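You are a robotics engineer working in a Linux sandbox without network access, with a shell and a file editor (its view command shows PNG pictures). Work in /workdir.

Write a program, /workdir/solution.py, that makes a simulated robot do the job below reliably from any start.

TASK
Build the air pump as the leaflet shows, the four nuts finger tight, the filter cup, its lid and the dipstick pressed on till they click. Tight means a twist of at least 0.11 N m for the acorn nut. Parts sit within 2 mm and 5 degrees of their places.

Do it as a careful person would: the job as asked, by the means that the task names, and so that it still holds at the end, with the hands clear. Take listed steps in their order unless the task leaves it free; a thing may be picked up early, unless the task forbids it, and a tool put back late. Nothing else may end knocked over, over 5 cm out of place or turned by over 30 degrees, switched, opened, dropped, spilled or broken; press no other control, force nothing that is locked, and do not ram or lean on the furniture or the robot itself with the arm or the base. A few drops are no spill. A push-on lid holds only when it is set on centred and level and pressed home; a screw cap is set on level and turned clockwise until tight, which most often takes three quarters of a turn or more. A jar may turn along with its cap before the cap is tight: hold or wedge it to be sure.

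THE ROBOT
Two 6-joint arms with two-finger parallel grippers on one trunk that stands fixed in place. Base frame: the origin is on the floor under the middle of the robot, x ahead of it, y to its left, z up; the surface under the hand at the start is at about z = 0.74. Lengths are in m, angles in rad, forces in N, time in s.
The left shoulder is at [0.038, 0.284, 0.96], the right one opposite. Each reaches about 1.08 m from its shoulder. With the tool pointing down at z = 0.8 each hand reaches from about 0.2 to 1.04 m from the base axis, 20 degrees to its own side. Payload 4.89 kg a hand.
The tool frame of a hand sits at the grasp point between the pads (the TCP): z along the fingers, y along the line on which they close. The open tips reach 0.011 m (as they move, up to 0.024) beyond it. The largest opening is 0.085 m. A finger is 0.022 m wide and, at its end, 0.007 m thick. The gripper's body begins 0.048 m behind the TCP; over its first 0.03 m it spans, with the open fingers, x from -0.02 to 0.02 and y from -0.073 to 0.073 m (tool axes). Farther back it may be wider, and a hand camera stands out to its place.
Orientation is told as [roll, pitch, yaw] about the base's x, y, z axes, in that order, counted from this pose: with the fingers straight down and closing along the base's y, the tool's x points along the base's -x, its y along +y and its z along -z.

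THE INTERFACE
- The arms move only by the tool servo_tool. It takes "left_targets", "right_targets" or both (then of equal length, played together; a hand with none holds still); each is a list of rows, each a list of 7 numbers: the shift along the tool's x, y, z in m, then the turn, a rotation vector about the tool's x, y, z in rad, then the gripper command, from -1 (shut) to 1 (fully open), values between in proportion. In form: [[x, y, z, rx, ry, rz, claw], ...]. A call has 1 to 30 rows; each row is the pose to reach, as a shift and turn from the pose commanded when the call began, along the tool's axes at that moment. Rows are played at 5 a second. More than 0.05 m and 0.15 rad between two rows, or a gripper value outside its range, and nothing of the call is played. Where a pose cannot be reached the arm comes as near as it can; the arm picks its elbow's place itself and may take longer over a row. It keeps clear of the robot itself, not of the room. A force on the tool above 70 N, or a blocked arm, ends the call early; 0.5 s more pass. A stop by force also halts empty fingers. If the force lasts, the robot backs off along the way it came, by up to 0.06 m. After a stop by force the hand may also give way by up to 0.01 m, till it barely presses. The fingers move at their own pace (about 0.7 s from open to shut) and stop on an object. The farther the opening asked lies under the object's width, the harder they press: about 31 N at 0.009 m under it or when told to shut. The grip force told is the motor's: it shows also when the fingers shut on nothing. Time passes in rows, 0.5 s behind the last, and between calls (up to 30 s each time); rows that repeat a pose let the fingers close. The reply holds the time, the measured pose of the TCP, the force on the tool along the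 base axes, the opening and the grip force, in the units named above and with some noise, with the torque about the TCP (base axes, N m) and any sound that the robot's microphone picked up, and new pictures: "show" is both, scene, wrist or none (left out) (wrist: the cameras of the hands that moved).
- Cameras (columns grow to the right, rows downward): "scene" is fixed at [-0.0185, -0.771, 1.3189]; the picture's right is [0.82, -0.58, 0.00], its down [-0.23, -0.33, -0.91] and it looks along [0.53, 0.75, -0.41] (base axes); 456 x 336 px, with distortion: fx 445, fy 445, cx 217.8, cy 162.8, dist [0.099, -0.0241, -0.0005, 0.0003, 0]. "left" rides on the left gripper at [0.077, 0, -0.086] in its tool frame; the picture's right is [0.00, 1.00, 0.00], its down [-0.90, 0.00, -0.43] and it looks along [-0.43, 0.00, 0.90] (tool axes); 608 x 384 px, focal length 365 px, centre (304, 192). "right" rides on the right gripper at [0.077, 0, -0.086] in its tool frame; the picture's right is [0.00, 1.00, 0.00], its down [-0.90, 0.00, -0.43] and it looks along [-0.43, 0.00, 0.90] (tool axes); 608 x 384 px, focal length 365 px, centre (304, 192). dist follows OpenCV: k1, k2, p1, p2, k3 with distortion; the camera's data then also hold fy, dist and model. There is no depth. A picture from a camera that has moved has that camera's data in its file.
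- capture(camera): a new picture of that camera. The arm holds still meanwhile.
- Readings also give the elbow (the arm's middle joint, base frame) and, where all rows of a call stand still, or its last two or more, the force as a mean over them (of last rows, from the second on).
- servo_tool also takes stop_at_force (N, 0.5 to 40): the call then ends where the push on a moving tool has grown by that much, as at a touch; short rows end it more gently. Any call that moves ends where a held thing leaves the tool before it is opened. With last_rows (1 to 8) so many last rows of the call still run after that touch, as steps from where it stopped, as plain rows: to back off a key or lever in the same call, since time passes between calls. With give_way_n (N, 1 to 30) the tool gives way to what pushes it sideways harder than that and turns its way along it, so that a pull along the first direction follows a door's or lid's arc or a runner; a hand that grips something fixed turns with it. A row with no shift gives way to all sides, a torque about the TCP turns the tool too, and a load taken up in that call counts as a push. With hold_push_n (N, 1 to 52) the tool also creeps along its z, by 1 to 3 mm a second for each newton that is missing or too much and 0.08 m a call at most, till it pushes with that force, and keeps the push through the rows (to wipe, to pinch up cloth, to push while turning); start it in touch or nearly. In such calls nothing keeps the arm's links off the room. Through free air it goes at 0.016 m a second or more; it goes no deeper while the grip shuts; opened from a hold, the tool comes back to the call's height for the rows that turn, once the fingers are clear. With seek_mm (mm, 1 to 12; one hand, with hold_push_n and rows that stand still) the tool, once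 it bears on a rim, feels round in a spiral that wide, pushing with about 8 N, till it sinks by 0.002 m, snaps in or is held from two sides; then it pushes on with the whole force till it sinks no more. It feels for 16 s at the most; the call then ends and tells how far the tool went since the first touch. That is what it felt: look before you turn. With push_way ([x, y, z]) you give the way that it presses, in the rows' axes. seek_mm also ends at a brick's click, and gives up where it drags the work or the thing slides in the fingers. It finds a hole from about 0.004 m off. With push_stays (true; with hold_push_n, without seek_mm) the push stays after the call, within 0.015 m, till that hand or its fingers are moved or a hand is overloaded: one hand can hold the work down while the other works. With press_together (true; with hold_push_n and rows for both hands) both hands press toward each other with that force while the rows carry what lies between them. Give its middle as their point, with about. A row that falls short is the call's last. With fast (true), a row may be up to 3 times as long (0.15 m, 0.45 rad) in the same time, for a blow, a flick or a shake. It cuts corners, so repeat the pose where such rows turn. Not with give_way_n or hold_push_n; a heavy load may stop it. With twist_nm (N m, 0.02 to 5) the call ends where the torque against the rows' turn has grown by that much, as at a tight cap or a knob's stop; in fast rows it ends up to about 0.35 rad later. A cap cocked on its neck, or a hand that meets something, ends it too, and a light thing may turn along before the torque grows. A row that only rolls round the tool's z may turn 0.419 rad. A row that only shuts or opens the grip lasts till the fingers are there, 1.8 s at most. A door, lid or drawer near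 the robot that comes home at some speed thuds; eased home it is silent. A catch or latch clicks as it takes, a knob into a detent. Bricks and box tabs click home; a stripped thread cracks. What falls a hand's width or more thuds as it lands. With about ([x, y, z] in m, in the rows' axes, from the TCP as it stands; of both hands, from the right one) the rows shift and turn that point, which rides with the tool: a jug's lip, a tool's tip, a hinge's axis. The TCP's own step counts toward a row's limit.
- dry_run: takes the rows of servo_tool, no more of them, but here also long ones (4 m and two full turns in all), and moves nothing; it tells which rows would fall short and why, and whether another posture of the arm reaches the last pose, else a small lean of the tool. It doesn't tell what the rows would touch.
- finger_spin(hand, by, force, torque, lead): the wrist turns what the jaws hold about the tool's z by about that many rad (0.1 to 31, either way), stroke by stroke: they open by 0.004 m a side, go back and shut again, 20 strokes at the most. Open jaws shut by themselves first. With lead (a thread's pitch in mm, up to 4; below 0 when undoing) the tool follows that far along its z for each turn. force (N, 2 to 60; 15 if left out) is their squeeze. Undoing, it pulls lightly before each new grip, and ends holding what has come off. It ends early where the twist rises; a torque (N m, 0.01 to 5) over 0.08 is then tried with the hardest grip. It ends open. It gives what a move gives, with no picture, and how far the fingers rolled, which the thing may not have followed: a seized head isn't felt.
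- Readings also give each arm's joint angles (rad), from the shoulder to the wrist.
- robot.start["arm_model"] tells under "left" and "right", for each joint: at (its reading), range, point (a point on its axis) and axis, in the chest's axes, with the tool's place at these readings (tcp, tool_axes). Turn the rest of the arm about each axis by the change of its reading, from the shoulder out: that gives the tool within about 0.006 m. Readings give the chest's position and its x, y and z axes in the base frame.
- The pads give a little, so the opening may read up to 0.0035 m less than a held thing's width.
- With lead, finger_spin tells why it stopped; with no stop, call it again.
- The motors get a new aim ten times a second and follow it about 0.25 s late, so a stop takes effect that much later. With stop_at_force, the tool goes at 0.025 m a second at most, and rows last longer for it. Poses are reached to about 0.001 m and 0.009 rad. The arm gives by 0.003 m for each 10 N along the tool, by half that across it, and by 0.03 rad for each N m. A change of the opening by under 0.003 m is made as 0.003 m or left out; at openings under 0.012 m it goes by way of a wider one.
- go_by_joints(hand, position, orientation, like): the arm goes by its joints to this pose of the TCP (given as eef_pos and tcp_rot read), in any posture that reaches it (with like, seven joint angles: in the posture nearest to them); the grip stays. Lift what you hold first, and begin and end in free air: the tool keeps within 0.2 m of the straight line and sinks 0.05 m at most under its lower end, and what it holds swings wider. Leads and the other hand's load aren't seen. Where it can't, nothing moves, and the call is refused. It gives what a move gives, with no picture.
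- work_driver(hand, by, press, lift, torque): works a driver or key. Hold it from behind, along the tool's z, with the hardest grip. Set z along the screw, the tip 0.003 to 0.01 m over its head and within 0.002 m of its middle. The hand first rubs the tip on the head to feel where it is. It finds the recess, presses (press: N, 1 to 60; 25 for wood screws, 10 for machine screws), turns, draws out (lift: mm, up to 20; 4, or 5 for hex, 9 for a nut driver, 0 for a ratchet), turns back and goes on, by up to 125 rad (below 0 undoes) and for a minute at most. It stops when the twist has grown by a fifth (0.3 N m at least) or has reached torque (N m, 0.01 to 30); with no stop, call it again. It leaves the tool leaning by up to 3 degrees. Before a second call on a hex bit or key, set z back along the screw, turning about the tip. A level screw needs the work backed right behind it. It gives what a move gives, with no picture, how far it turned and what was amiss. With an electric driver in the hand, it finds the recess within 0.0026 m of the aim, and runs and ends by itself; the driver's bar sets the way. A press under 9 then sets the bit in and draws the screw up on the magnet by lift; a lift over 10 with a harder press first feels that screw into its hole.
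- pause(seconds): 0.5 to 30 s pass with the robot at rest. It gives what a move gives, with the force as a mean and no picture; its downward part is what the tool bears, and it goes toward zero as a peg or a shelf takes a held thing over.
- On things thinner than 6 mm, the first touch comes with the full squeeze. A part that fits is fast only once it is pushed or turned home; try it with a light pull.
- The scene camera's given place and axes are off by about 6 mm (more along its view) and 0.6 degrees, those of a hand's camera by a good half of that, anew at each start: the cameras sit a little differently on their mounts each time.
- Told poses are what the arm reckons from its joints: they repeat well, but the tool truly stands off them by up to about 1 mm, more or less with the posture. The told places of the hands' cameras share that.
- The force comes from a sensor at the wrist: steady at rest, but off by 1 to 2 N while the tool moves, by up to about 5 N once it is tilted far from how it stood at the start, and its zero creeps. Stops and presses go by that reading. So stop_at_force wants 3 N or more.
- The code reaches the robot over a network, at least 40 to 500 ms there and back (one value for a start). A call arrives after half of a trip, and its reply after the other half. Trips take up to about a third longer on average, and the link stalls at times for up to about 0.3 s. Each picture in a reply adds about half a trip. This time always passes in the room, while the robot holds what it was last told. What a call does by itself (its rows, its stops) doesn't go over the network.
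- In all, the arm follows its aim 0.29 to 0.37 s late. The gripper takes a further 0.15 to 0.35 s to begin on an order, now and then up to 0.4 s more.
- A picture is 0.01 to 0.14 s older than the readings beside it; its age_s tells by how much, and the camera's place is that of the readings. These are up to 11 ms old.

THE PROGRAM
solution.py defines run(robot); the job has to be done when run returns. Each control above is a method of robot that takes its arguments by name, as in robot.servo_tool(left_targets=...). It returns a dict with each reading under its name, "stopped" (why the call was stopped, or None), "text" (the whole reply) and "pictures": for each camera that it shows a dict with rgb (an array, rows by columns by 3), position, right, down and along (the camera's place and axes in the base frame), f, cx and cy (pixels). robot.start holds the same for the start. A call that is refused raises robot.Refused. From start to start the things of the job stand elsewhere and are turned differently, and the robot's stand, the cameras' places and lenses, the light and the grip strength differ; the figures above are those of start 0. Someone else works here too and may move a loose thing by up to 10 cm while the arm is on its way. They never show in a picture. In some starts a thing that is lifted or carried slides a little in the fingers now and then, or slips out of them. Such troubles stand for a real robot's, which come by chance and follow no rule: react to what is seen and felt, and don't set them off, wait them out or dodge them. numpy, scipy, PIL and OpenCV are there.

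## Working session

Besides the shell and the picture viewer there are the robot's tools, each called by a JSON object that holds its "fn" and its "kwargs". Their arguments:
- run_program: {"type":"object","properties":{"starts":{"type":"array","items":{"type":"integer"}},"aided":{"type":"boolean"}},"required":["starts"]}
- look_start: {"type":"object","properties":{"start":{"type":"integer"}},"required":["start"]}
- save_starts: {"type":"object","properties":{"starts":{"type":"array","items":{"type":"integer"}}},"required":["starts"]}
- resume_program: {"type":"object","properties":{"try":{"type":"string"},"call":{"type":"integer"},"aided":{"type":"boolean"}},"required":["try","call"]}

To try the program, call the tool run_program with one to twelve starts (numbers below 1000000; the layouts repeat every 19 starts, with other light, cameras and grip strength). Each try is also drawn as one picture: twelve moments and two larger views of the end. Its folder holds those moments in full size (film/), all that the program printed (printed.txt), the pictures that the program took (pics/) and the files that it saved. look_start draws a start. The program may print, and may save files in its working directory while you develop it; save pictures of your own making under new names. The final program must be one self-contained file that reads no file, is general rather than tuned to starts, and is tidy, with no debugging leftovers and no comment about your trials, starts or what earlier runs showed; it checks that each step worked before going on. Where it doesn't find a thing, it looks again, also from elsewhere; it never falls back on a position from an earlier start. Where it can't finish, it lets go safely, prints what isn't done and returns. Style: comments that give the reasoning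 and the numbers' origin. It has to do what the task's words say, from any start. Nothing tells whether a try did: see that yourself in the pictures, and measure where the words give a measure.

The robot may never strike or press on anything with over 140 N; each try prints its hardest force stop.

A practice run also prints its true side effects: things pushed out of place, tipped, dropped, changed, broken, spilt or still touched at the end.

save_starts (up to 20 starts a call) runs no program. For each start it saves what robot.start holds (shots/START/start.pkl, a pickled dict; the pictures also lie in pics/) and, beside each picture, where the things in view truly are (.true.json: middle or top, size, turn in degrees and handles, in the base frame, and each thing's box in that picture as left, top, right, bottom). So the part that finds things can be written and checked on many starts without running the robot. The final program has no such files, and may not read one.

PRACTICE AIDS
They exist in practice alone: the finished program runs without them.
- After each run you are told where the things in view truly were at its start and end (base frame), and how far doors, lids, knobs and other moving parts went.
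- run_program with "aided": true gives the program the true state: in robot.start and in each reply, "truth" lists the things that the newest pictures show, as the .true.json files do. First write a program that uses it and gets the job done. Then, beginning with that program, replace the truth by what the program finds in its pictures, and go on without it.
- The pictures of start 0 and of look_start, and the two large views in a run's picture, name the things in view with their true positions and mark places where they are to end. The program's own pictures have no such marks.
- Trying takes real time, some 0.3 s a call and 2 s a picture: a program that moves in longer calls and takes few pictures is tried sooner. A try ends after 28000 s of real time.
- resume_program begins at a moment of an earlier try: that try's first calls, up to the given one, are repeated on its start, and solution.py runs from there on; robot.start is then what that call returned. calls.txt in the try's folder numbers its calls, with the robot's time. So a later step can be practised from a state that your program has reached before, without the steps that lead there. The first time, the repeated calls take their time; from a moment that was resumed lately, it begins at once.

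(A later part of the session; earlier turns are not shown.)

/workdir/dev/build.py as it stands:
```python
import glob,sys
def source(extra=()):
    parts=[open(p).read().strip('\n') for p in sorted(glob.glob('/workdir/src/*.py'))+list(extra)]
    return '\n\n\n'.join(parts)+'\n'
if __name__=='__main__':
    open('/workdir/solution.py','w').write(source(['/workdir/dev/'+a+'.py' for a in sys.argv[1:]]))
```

```bash
cd /workdir; sed -n '1,142p;166,264p;280,400p' src/c_vision.py
```

```text
# ---------------------------------------------------------------------------------------------
# Seeing. Things are measured by fitting the edges of their shapes to the edges in pictures.
# ---------------------------------------------------------------------------------------------
def ring(diameter, z, x=0.0, y=0.0, corners=24):
    """A level circle, or a regular polygon; in mm like all outlines."""
    angles = np.arange(corners) * 2 * np.pi / corners
    return np.c_[x + diameter / 2 * np.cos(angles), y + diameter / 2 * np.sin(angles), np.full(corners, z)]


def slab(width, length, rounding, z, x=0.0, y=0.0):
    """A level rectangle with rounded corners."""
    points = []
    for quarter, (right, ahead) in enumerate([(1, 1), (-1, 1), (-1, -1), (1, -1)]):
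        for angle in (quarter + np.linspace(0, 1, 4)) * np.pi / 2:
            points.append((x + right * (width / 2 - rounding) + rounding * np.cos(angle),
                           y + ahead * (length / 2 - rounding) + rounding * np.sin(angle), z))
    return np.array(points)


def prism(outline, top):
    return np.vstack([outline, np.c_[outline[:, :2], np.full(len(outline), top)]])


def lathe(*steps, x=0.0, y=0.0):
    """A round body from pairs of diameter and height."""
    return np.vstack([ring(diameter, z, x, y) for diameter, z in steps])


class Shape:
    """Convex bodies, whose outlines show, and rims drawn on them.

    `holes` are rims that have another colour inside; `screens` are bodies that only hide.
    """

    def __init__(self, bodies, rims=(), holes=(), screens=()):
        self.bodies = [np.array(body, float) * MM for body in bodies]
        self.holes = [np.array(hole, float) * MM for hole in holes]
        self.rims = [np.array(rim, float) * MM for rim in rims] + self.holes
        self.planes = [np.unique(ConvexHull(body).equations.round(6), axis=0)
                       for body in self.bodies + [np.array(body, float) * MM for body in screens]]
        self.corners = np.vstack(self.bodies + self.rims)

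    def hides(self, eye, points, margin=0.25 * MM):
        """Which points lie behind or in a body that is shrunk by `margin`; all in the shape's frame."""
        hidden = np.zeros(len(points), bool)
        for planes in self.planes:
            start = points @ planes[:, :3].T + planes[:, 3] + margin
            rate = planes[:, :3] @ eye + planes[:, 3] + margin - start
            crossing = -start / np.where(np.abs(rate) < 1e-9, 1e-9, rate)
            enter = np.where(rate < -1e-9, crossing, 0).max(1, initial=0)
            leave = np.where(rate > -1e-9, crossing, 1).min(1, initial=1)
            hidden |= enter < leave
        return hidden

    def edges(self, view, frame, spacing=2.0):
        """Points on the edges that face the camera, `spacing` pixels apart, and their directions."""
        loops = list(self.rims)
        for body in self.bodies:
            pixels = view.pixels(apply(frame, body)).astype(np.float32)
            loops.append(body[cv2.convexHull(pixels, returnPoints=False)[:, 0]])
        points, directions = [], []
        for loop in loops:
            loop = np.vstack([loop, loop[:1]])
            run = np.r_[0, np.cumsum(np.linalg.norm(np.diff(view.pixels(apply(frame, loop)), axis=0), axis=1))]
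            count = int(np.clip(run[-1] / spacing, 6, 300))
            place = np.interp((np.arange(count) + 0.5) / count * run[-1], run, np.arange(len(loop)))
            side = np.minimum(place.astype(int), len(loop) - 2)
            directions.append(loop[side + 1] - loop[side])
            points.append(loop[side] + (place - side)[:, None] * directions[-1])
        points, directions = np.vstack(points), unit(np.vstack(directions))
        shown = ~self.hides(apply(inverse(frame), view.eye), points)
        return apply(frame, points[shown]), directions[shown] @ frame[:3, :3].T


def sample(image, pixels):
    """The image's values at fractional pixels, an array of any shape that ends in (column, row)."""
    grid = pixels.astype(np.float32).reshape(len(pixels), -1, 2)
    values = cv2.remap(image, grid, None, cv2.INTER_LINEAR, borderMode=cv2.BORDER_CONSTANT)
    return values.reshape(pixels.shape[:-1] + image.shape[2:])


# Ranges of hue (degrees, -60 to 300), saturation and brightness, with the bench top as grey 1.
PAINTS = {
    "green": ((130, 175), (0.2, 1), (0.3, 9)),
    "red": ((-12, 7), (0.4, 1), (0.15, 9)),
    "orange": ((6, 18), (0.5, 1), (0.4, 9)),
    "copper": ((15, 36), (0.45, 1), (0.3, 9)),          # the board's wood has its hue, but is paler
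    "wood": ((14, 32), (0.25, 0.52), (0.3, 9)),
    "brass": ((30, 65), (0.32, 1), (0.15, 9)),          # also the yellow of element and dipstick
    "blue": ((195, 240), (0.33, 1), (0.2, 9)),
    "pump blue": ((203, 230), (0.25, 0.7), (0.2, 1.2)),
    "black": ((-60, 300), (0, 0.35), (0, 0.6)),
    "dark grey": ((-60, 300), (0, 0.25), (0.2, 0.62)),
    "glint": ((-60, 300), (0, 0.5), (1.5, 9)),          # a shiny face that mirrors the lamp
    "metal": ((-60, 300), (0, 0.27), (0.52, 9)),
    "steel": ((-60, 300), (0, 0.3), (0.1, 9)),          # polished, so as dark as what it mirrors
}


class View:
    """A picture with its camera's pose. `rgb` is balanced so that the bench top is a grey of 128."""

    def __init__(self, rgb, camera, focal, centre, free):
        self.rgb, self.camera, self.focal, self.centre, self.free = rgb, camera, focal, centre, free
        self.slope = [cv2.Scharr(rgb, cv2.CV_32F, dx, 1 - dx, scale=1 / 32) for dx in (1, 0)]
        # Most of a picture is plain, so the median slope is the grain; an edge has to stand out of it.
        slopes = np.linalg.norm(self.slope[0][::3, ::3], axis=2)[free[::3, ::3] > 0]
        self.faint = 2.0 + 2 * float(np.median(np.append(slopes, 1)))

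    @property
    def eye(self):
        return self.camera[:3, 3]

    def paints(self):
        """For each pixel, one bit for each of the paints that it may be."""
        hsv = cv2.cvtColor(self.rgb / 128, cv2.COLOR_RGB2HSV)
        hsv[..., 0] = (hsv[..., 0] + 60) % 360 - 60
        return sum((cv2.inRange(hsv, *np.array(ranges, float).T) > 0).astype(np.uint16) << bit
                   for bit, ranges in enumerate(PAINTS.values()))

    def paint(self, name, cut=lambda image: image):
        """1 where the picture, or a cut of it, has this colour; else 0."""
        return (cut(self.paints) >> list(PAINTS).index(name) & 1) * cut(self.free)

    def outline(self, shape, frame, corner=(0, 0), size=None):
        """The shape drawn into a window of the picture: 1 in its holes, 2 on the rest of it."""
        drawing = np.zeros(self.free.shape if size is None else size[::-1], np.uint8)
        for value, loops in ((2, shape.bodies), (1, shape.holes)):
            for loop in loops:
                sixteenths = np.clip((self.pixels(apply(frame, loop)) - corner) * 16, -5e4, 5e4).astype(np.int32)
                cv2.fillConvexPoly(drawing, cv2.convexHull(sixteenths), value, shift=4)
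        return drawing

    def window(self, shape, frame, paint):
        """The shape's drawing with 8 pixels round it, and the free, painted and glinting pixels there."""
        pixels = np.clip(self.pixels(apply(frame, shape.corners)), -200, 800)
        corner = np.floor(pixels.min(0)).astype(int) - 8
        size = tuple(map(int, np.ceil(pixels.max(0)) + 8 - corner))
        cut = functools.partial(cv2.warpAffine, M=np.c_[np.eye(2), -corner], dsize=size, flags=cv2.INTER_NEAREST)
        return self.outline(shape, frame, corner, size), cut(self.free), self.paint(paint, cut), self.paint("glint", cut)


    def on_level(self, pixels, height):
        """Where the rays through these pixels meet a level plane."""
        flat = (np.asarray(pixels, float) - self.centre) / self.focal
        rays = np.concatenate([flat, np.ones(flat.shape[:-1] + (1,))], -1) @ self.camera[:3, :3].T
        return self.eye + rays * (height - self.eye[2]) / np.minimum(rays[..., 2:], -0.05)

    def match(self, shape, frame, spread):
        """Pairs the shape's edges with the picture's, searching about twice `spread` pixels each way.

        Gives the points; how many pixels each moves across its edge per m; how many pixels off
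        the picture's edge lies; and how distinct that edge is, from 0 to 1.
        """
        points, directions = shape.edges(self, frame)
        pixels = self.pixels(points)
        shown = sample(self.free, pixels) > 0.5 if len(points) else np.zeros(0, bool)
        points, directions, pixels = points[shown], directions[shown], pixels[shown]
        if not len(points):
            return points, points, np.zeros(0), np.zeros(0)
        along = unit(self.pixels(points + 0.1 * MM * directions) - pixels)
        normal = along[:, ::-1] * (1, -1)
        reach = int(2 * spread + 2)
        offsets = np.arange(-reach, reach + 1)
        grid = pixels[:, None] + offsets[:, None] * normal[:, None]
        dx, dy = (sample(slope, grid) for slope in self.slope)
        power = ((dx * normal[:, 0, None, None] + dy * normal[:, 1, None, None]) ** 2).sum(2)
        # An edge that runs another way than the shape's counts for less.
        strength = np.sqrt(power) * power / ((dx ** 2 + dy ** 2).sum(2) + 1e-6)
        before, here, after = strength[:, :-2], strength[:, 1:-1], strength[:, 2:]
        peak = offsets[1:-1] + np.clip(0.5 * (after - before) / np.maximum(2 * here - before - after, 1e-6), -0.5, 0.5)
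        distinct = np.where((here >= before) & (here >= after), here ** 2 / (here ** 2 + self.faint ** 2), 0)
        distinct *= sample(self.free, grid)[:, 1:-1]
        best = np.argmax(distinct * here ** 0.3 * np.exp(-0.5 * (peak / spread) ** 2), 1)
        index = np.arange(len(points)), best
        depth = (points - self.eye) @ self.camera[:3, 2]
        local = np.c_[normal * self.focal, -((pixels - self.centre) * normal).sum(1)] / depth[:, None]
        return points, local @ self.camera[:3, :3].T, peak[index], distinct[index]

    def support(self, shape, frame):
        """The share of the shape's edges that the picture shows within a pixel."""
        _, _, off, distinct = self.match(shape, frame, 1.0)
        return float((distinct * np.exp(-0.5 * off ** 2)).sum() / max(len(off), 1))

    def scan(self, shape, frame):
        """How well the shape's edges agree with the picture's when its origin is put at each pixel.

        The outline is only slid, not drawn anew, so this serves for shifts that are small, or level
        in a view from straight above.
        """
        points, directions = shape.edges(self, frame, 1.5)
        pixels = self.pixels(points)
        along = unit(self.pixels(points + 0.1 * MM * directions) - pixels) @ (1, 1j)
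        spots = np.rint(pixels - self.pixels(frame[:3, 3])).astype(int)
        low, high = np.minimum(spots.min(0), 0), np.maximum(spots.max(0), 0)
        stencil = np.zeros((high - low + 1)[::-1], complex)
        np.add.at(stencil, tuple((spots - low).T[::-1]), -along ** 2 / len(spots))
        return sum(cv2.filter2D(field, -1, part.astype(np.float32), anchor=tuple(map(int, -low)),
                                borderType=cv2.BORDER_CONSTANT)
                   for field, part in zip(self.grain, (stencil.real, stencil.imag)))

    def grain(self):
        """The edges' directions as cosine and sine of twice their angle, so that the sign drops out."""
        dx, dy = self.slope
        scale = self.free / ((dx ** 2 + dy ** 2).sum(2) + 2 * self.faint ** 2)
        return [cv2.GaussianBlur(part * scale, (0, 0), 0.8) for part in ((dx ** 2 - dy ** 2).sum(2), 2 * (dx * dy).sum(2))]

    def slide(self, shape, frame, reach):
        """The pose shifted across the picture, by up to `reach` pixels, to where its edges agree best."""
        scores = self.scan(shape, frame)
        shifts = np.dstack(np.indices(scores.shape)[::-1]) - self.pixels(frame[:3, 3])
        near = np.linalg.norm(shifts, axis=2) <= reach
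        if not near.any():
            return frame
        depth = (frame[:3, 3] - self.eye) @ self.camera[:3, 2]
        return shifted(frame, self.camera[:3, :2] @ shifts[near][scores[near].argmax()] * depth / self.focal)


class HandView(View):
    """A hand camera's picture, with the tool pose and the opening at which it was taken."""

    def __init__(self, picture, position, gap, mount):
        # The camera's axes are told more steadily than the tool's angles, so they give the turn.
        left, _, right = np.linalg.svd(np.c_[picture["right"], picture["down"], picture["along"]])
        self.tool, self.gap = pose(position, left @ right @ CAMERA_MOUNT[:3, :3].T), gap
        rgb = cv2.GaussianBlur(picture["rgb"].astype(np.float32), (0, 0), 0.7)
        logs = np.log(rgb[::4, ::4].reshape(-1, 3) + 4)
        grey = (np.ptp(logs, axis=1) < 0.3) & (logs.mean(1) > np.log(60))
        if grey.any():
            rgb *= 128 / np.exp(np.median(logs[grey], 0))
        free = np.pad(np.ones(np.subtract(rgb.shape[:2], 6), np.float32), 3)
        centre = np.array([picture["cx"], picture["cy"]]) - 0.5          # pixels count from their middles
        super().__init__(rgb, self.tool @ mount, picture["f"], centre, free)

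    def mask(self, shape, frame):
        """Leaves out what lies behind a shape."""
        self.free = self.free * (cv2.dilate(self.outline(shape, frame), np.ones((5, 5))) == 0)
        return self

    side_face = box((10.6,), (2.1, 7.25), (-37.2, -3.6))[[0, 1, 3, 2]]
    place = np.array([0, gap / 2, tip_reach(gap)]) / MM
    return Shape(*([(loop + place) * (1, side, 1) for loop in loops for side in (1, -1)]
                   for loops in (bodies, [side_face])))


FAR = 100.0         # from this high there is no perspective to speak of


def overhead(views, low, high, height, pitch):
    """The views pieced together as one from far above, true for what lies at this height."""
    x, y = np.arange(low[0], high[0], pitch), np.arange(high[1], low[1], -pitch)[:, None]
    size = len(x), len(y)
    rgb, source, nearest = np.zeros((len(y), len(x), 3), np.float32), np.zeros(size[::-1], np.uint8), np.full(size[::-1], 9.0)
    for number, view in enumerate(views, 1):
        # Takes a pixel of the new view to its spot, seen from the camera, and on to the camera's pixel.
        spots = np.array([(pitch, 0, low[0]), (0, -pitch, high[1]), (0, 0, height)]) - np.outer(view.eye, (0, 0, 1))
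        lens = np.array([(view.focal, 0, view.centre[0]), (0, view.focal, view.centre[1]), (0, 0, 1)])
        warp = functools.partial(cv2.warpPerspective, M=lens @ view.camera[:3, :3].T @ spots, dsize=size,
                                 flags=cv2.INTER_LINEAR | cv2.WARP_INVERSE_MAP)
        # Each spot is taken from the view that sees it most nearly from above.
        slant = np.hypot(x - view.eye[0], y - view.eye[1]) / (view.eye[2] - height)
        ahead = (x - view.eye[0]) * view.camera[0, 2] + (y - view.eye[1]) * view.camera[1, 2] + spots[2, 2] * view.camera[2, 2] > 0
        take = (warp(view.free) > 0.99) & ahead & (slant < nearest)
        rgb[take], source[take], nearest[take] = warp(view.rgb)[take], number, slant[take]
    seams = cv2.morphologyEx(source, cv2.MORPH_GRADIENT, np.ones((3, 3))) > 0
    return View(rgb, pose((low[0], high[1], height + FAR), UPSIDE_DOWN), FAR / pitch, np.zeros(2),
                ((source > 0) & ~seams).astype(np.float32))


def peaks(scores, least, apart, most):
    """The pixels of a score map's highest local maxima."""
    rows, columns = np.nonzero((scores > least) & (scores >= cv2.dilate(scores, np.ones((apart, apart)))))
    found = []
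    for index in np.argsort(-scores[rows, columns]):
        pixel = np.array([columns[index], rows[index]])
        if all(np.abs(pixel - other).max() > apart / 2 for other in found):
            found.append(pixel)
            if len(found) == most:
                break
    return found


def twist_rows(points, slopes, pivot):
    """How the edges move in the picture per shift and per turn about `pivot`."""
    return np.c_[slopes, np.cross(points - pivot, slopes)]


def weigh(off, distinct, spread):
    """Edges that lie far off are likely other edges, and count for little."""
    return distinct / (1 + (off / (0.7 * spread)) ** 2) ** 2


def fit(shape, frame, views, play, spreads=(3, 2, 1.5, 1, 1), axes=UPRIGHT):
    """Moves a pose till the shape's edges lie on the pictures' edges.

    `play` tells by how much it may be off, along and about the three `axes`; 0 holds it.
    """
    freedom, moved = np.kron(np.eye(2), axes) * play, np.zeros(6)
    for spread in spreads:
        normal, pull = np.eye(6), -moved
        for view in views:
            points, slopes, off, distinct = view.match(shape, frame, spread)
            rows = twist_rows(points, slopes, frame[:3, 3]) @ freedom
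            weighted = rows.T * weigh(off, distinct, spread)
            normal, pull = normal + weighted @ rows, pull + weighted @ off
        step = np.linalg.solve(normal, pull)
        moved += step
        step = freedom @ step
        frame = pose(frame[:3, 3] + step[:3], turn(*step[3:]) @ frame[:3, :3])
    return frame


def rough_mount(views):
    """The camera's place on the hand to about 1 mm, from where the open fingers show."""
    # The fingers stay where they are from view to view, while the edges behind them fade in the mean.
    first = views[0]
    view = View(np.mean([each.rgb for each in views], 0), np.eye(4), first.focal, first.centre, first.free)
    fingers, tries = finger_shape(first.gap), []
    for depth in np.arange(-18, 19, 2) * MM:
        tool = view.slide(fingers, view.slide(fingers, pose((0, 0, depth)) @ inverse(CAMERA_MOUNT), 60), 15)
        tries.append(fit(fingers, tool, [view], (0.003, 0.003, 0.003, 0, 0, 0.005), (4, 3, 2, 1.5, 1)))
    return inverse(max(tries, key=lambda tool: view.support(fingers, tool)))


def calibrate(shape, frame, views):
    """Fits an upright thing's pose and the camera's mount together, to the thing and the fingers."""
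    play = np.array([0.01, 0.01, 0.01, 0, 0, 0.05, 0.004, 0.004, 0.004, 0.008, 0.008, 0.008])
    moved, fingers, mount = np.zeros(12), finger_shape(views[0].gap), rough_mount(views)
    for number, spread in enumerate((1.5, 1.5, 2, 1.5, 1, 1, 1)):
        normal, pull = np.eye(12), -moved
        for view in views:
            view.camera = view.tool @ mount
            for seen, at, loose in ((shape, frame, 1), (fingers, view.tool, 0)):
                # At first the outline may lie nearer to wrong edges than to its own, so these are
                # picked where it suits each view alone.
                suited = at
                if number < 2 and loose:
                    suited = fit(seen, view.slide(seen, at, 25), [view], (0.005,) * 3 + (0.01,) * 3)
                points, slopes, off, distinct = view.match(seen, suited, spread)
                drawn = apply(at @ inverse(suited), points)
                camera_rows = -twist_rows(drawn, slopes, view.eye) @ np.kron(np.eye(2), view.camera[:3, :3])
                rows = np.c_[loose * twist_rows(drawn, slopes, frame[:3, 3]), camera_rows] * play
                weighted = rows.T * weigh(off, distinct, spread)
                normal, pull = normal + weighted @ rows, pull + weighted @ (off + ((points - drawn) * slopes).sum(1))
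        step = np.linalg.solve(normal, pull)
        moved += step
        step *= play
        frame = pose(frame[:3, 3] + step[:3], turn(*step[3:6]) @ frame[:3, :3])
        mount = mount @ pose(step[6:9], turn(*step[9:]))
    for view in views:
        view.camera = view.tool @ mount
    return frame, mount
```

```bash
cd /workdir; cp -r src src_pre_wrap; awk 'length>120{print FILENAME":"FNR": "$0}' src/*.py | sed 's/^src\///'; python3 dev/build.py; python3 - <<'E'
import ast,re,collections
s=open('/workdir/solution.py').read(); t=ast.parse(s)
names=collections.Counter(re.findall(r'[A-Za-z_]\w*',s))
for n in ast.walk(t):
    if isinstance(n,(ast.FunctionDef,ast.ClassDef)) and names[n.name]<2: print('unused',n.name)
    if isinstance(n,ast.Assign):
        for x in ast.walk(n.targets[0]):
            if isinstance(x,ast.Name) and names[x.id]<2: print('unused var',x.id)
            if isinstance(x,ast.Attribute) and names[x.attr]<2: print('unused attr',x.attr)
E
cat /tmp/plan_all.txt | cut -c1-160
```

```text
b_arm.py:123:         balls = np.vstack([rod_balls(bend, end, 0.06, 8), rod_balls(end - 0.015 * across, end + 0.015 * across, 0.076, 2),
b_arm.py:124:                            rod_balls(end + 0.06 * across, first, 0.06, 3), rod_balls(first - 0.02 * link, second, 0.055, 4)])
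b_arm.py:200:         heights += [high + rise for rise in (0, 0.015, 0.03, 0.05, 0.08, 0.13, 0.18, 0.24, 0.3, 0.36) if high + rise < low + 0.4]
c_vision.py:141:         return self.outline(shape, frame, corner, size), cut(self.free), self.paint(paint, cut), self.paint("glint", cut)
c_vision.py:231:         return [cv2.GaussianBlur(part * scale, (0, 0), 0.8) for part in ((dx ** 2 - dy ** 2).sum(2), 2 * (dx * dy).sum(2))]
c_vision.py:293:     rgb, source, nearest = np.zeros((len(y), len(x), 3), np.float32), np.zeros(size[::-1], np.uint8), np.full(size[::-1], 9.0)
c_vision.py:302:         ahead = (x - view.eye[0]) * view.camera[0, 2] + (y - view.eye[1]) * view.camera[1, 2] + spots[2, 2] * view.camera[2, 2] > 0
d_parts.py:65:         spins = self.same_turns[:, :3, :3] if self.turns else [turn(z=bearing(frame[2, :3]) + side) for side in (-np.pi / 2, np.pi / 2)]
d_parts.py:103:     shape = Shape([prism(slab(58, 82, 8, 0), thickness), *extras], [slab(58, 82, 8, thickness)] if thickness > 5 else [],
d_parts.py:115:                 paint, 0, 16.7, 9.5, (5.5, 3.5, 2), tumbles=(*OVERTURNED, turn(x=-155 * DEG)))     # the last tipped over its nub
d_parts.py:139: NUT = Kind("acorn nut", nut_shape(), "brass", 6, 16.2, 9.5, (6.5, 4, 2.5, 1.5), (ON_SIDE, UPRIGHT), count=4, crosswise=14)
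d_parts.py:140: CUP = Kind("filter cup", Shape([lathe((43, 0), (43, 10)), lathe((38.6, 10), (38.6, 18.5))], [ring(32.5, 18.5), ring(12, 0)]),
d_parts.py:147:                                    lathe((20, 46), (20, 63))]), "brass", 0, 20, 55, (9, 6, 3), (ON_SIDE,), (UPSIDE_DOWN,))
e_bench.py:126:         probes = apply(frame, (low + high) / 2 + 0.35 * (high - low) * [(0, 0, 1), (1, 1, 1), (1, -1, 1), (-1, 1, 1), (-1, -1, 1)])
e_bench.py:149:                     if not (-260 < x < 230 and abs(y) < 580) or any(clash(Part(kind, frames[0]), part) for part in found):
e_bench.py:153:                         first = max((fitted(kind, frame, seen[:1], 0.1 * (frame is not frames[0] and kind.face is not None))
e_bench.py:204:                 frames += [kind.resting(turn(*0.25 * tilt) @ UPSIDE_DOWN, frame[:3, 3], bearing(frame[:, 0])) for tilt in tilts]
e_bench.py:254:         """The part slid along the steepest line of sight, where it is least sure, to the nearest top that can bear it."""
e_bench.py:289:     frames = [tip @ pose(axes=turn(z=side * DEG)) @ pose((3.6 * MM, 0, -3 * MM), turn(y=60 * DEG)) for side in range(0, 360, 30)]
f_grasps.py:53:     for (spin, width), lean, offset, rank in itertools.product(grips, leans, (0, 0.5, -0.5, 1, -1), range(len(kind.depths))):
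f_grasps.py:56:         holds.append(hold_at(turn(z=spin * DEG) @ (0, along * MM, kind.waist * MM), turn(z=spin * DEG) @ turn(x=lean * DEG) @ FROM_ABOVE,
f_grasps.py:77:     handles = [(kind.shape.corners, kind.height / MM / 2 if part.lying and kind.height < 0.03 else kind.waist, kind.width)]
f_grasps.py:87:                               4 + width / size + abs(lean) + abs(cant) / 8 - depth / 8 + abs(across) / 5 + 2 * (size < 5), rough=True)
f_grasps.py:107:     costs = np.array([2 * lean ** 2 + 0.6 * arm.strain(tool, start) + 4 * (cant > 0.25) if lean < STEEPEST and cant < 0.55 else np.inf
f_grasps.py:133:     for margin, extra in ((6 * MM, 0), (3 * MM, 0.8))[hold.pinch:]:     # between each pad and the part, before they close
f_grasps.py:206:         hand = moved_balls(min(choices[0] @ hold.tool, key=lambda tool: tool[2, 2]), np.vstack(gripper_balls(hold.width)))
f_grasps.py:220:         return self.transfer(part, holds, lambda arm, hold, origin: release_pose(arm, hold, self.seat, self.solids, origin))
f_grasps.py:228:         """Puts a part where it is easily taken again: upright, on a rack if it is thin, on its side if it is upside down."""
f_grasps.py:236:                               if self.solids.clearance(moved_balls(shifted(rack, 2 * MM * UP), kind.balls)) > 0), key=distance)
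f_grasps.py:242:             choices = [np.array([kind.resting(rest, spot, yaw) @ same for yaw in np.arange(0, 360, 20) * DEG for same in turns])
g_job.py:57:                 if hidden <= hidden_allowed and arm.clearance(tool, hand, solids) > 0.008 and arm.path(arm.aim, tool, solids):
g_job.py:104:                     agreement = np.median([min(view.support(PUMP, pump), view.support(finger_shape(view.gap), view.tool))
g_job.py:172:             bench.loose += bench.recognise(self.glance(bench.spot(0, 0, top + 10), 0.2, tilt=0), [kind], bench.loose, levels)
g_job.py:195:         if judge(part.kind, found.frame, views[-1:], len(views) > 1) < 0.8 * SURE or any(clash(found, other) for other in others):
g_job.py:255:         skimming = self.solids([part]).clearance(moved_balls(shifted(tool, -2.5 * MM * UP), gripper_balls(hold.width)[0])) < 0
g_job.py:273:         widths = [hold.width, *([kind.width * MM] if hold.rough else []), *([kind.crosswise * MM] if kind is NUT else [])]
g_job.py:356:         for out, side, height in itertools.product((0.085, 0.1, 0.12, 0.15, 0.19), np.arange(0, 360, 22.5) * DEG, (0.035, 0.06)):
g_job.py:364:                     arm.clearance(shifted(foot, up * UP), hand, solids) > 0.01 for up in np.arange(0, goal[2, 3] - foot[2, 3], 0.02)):
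unused wrap
```

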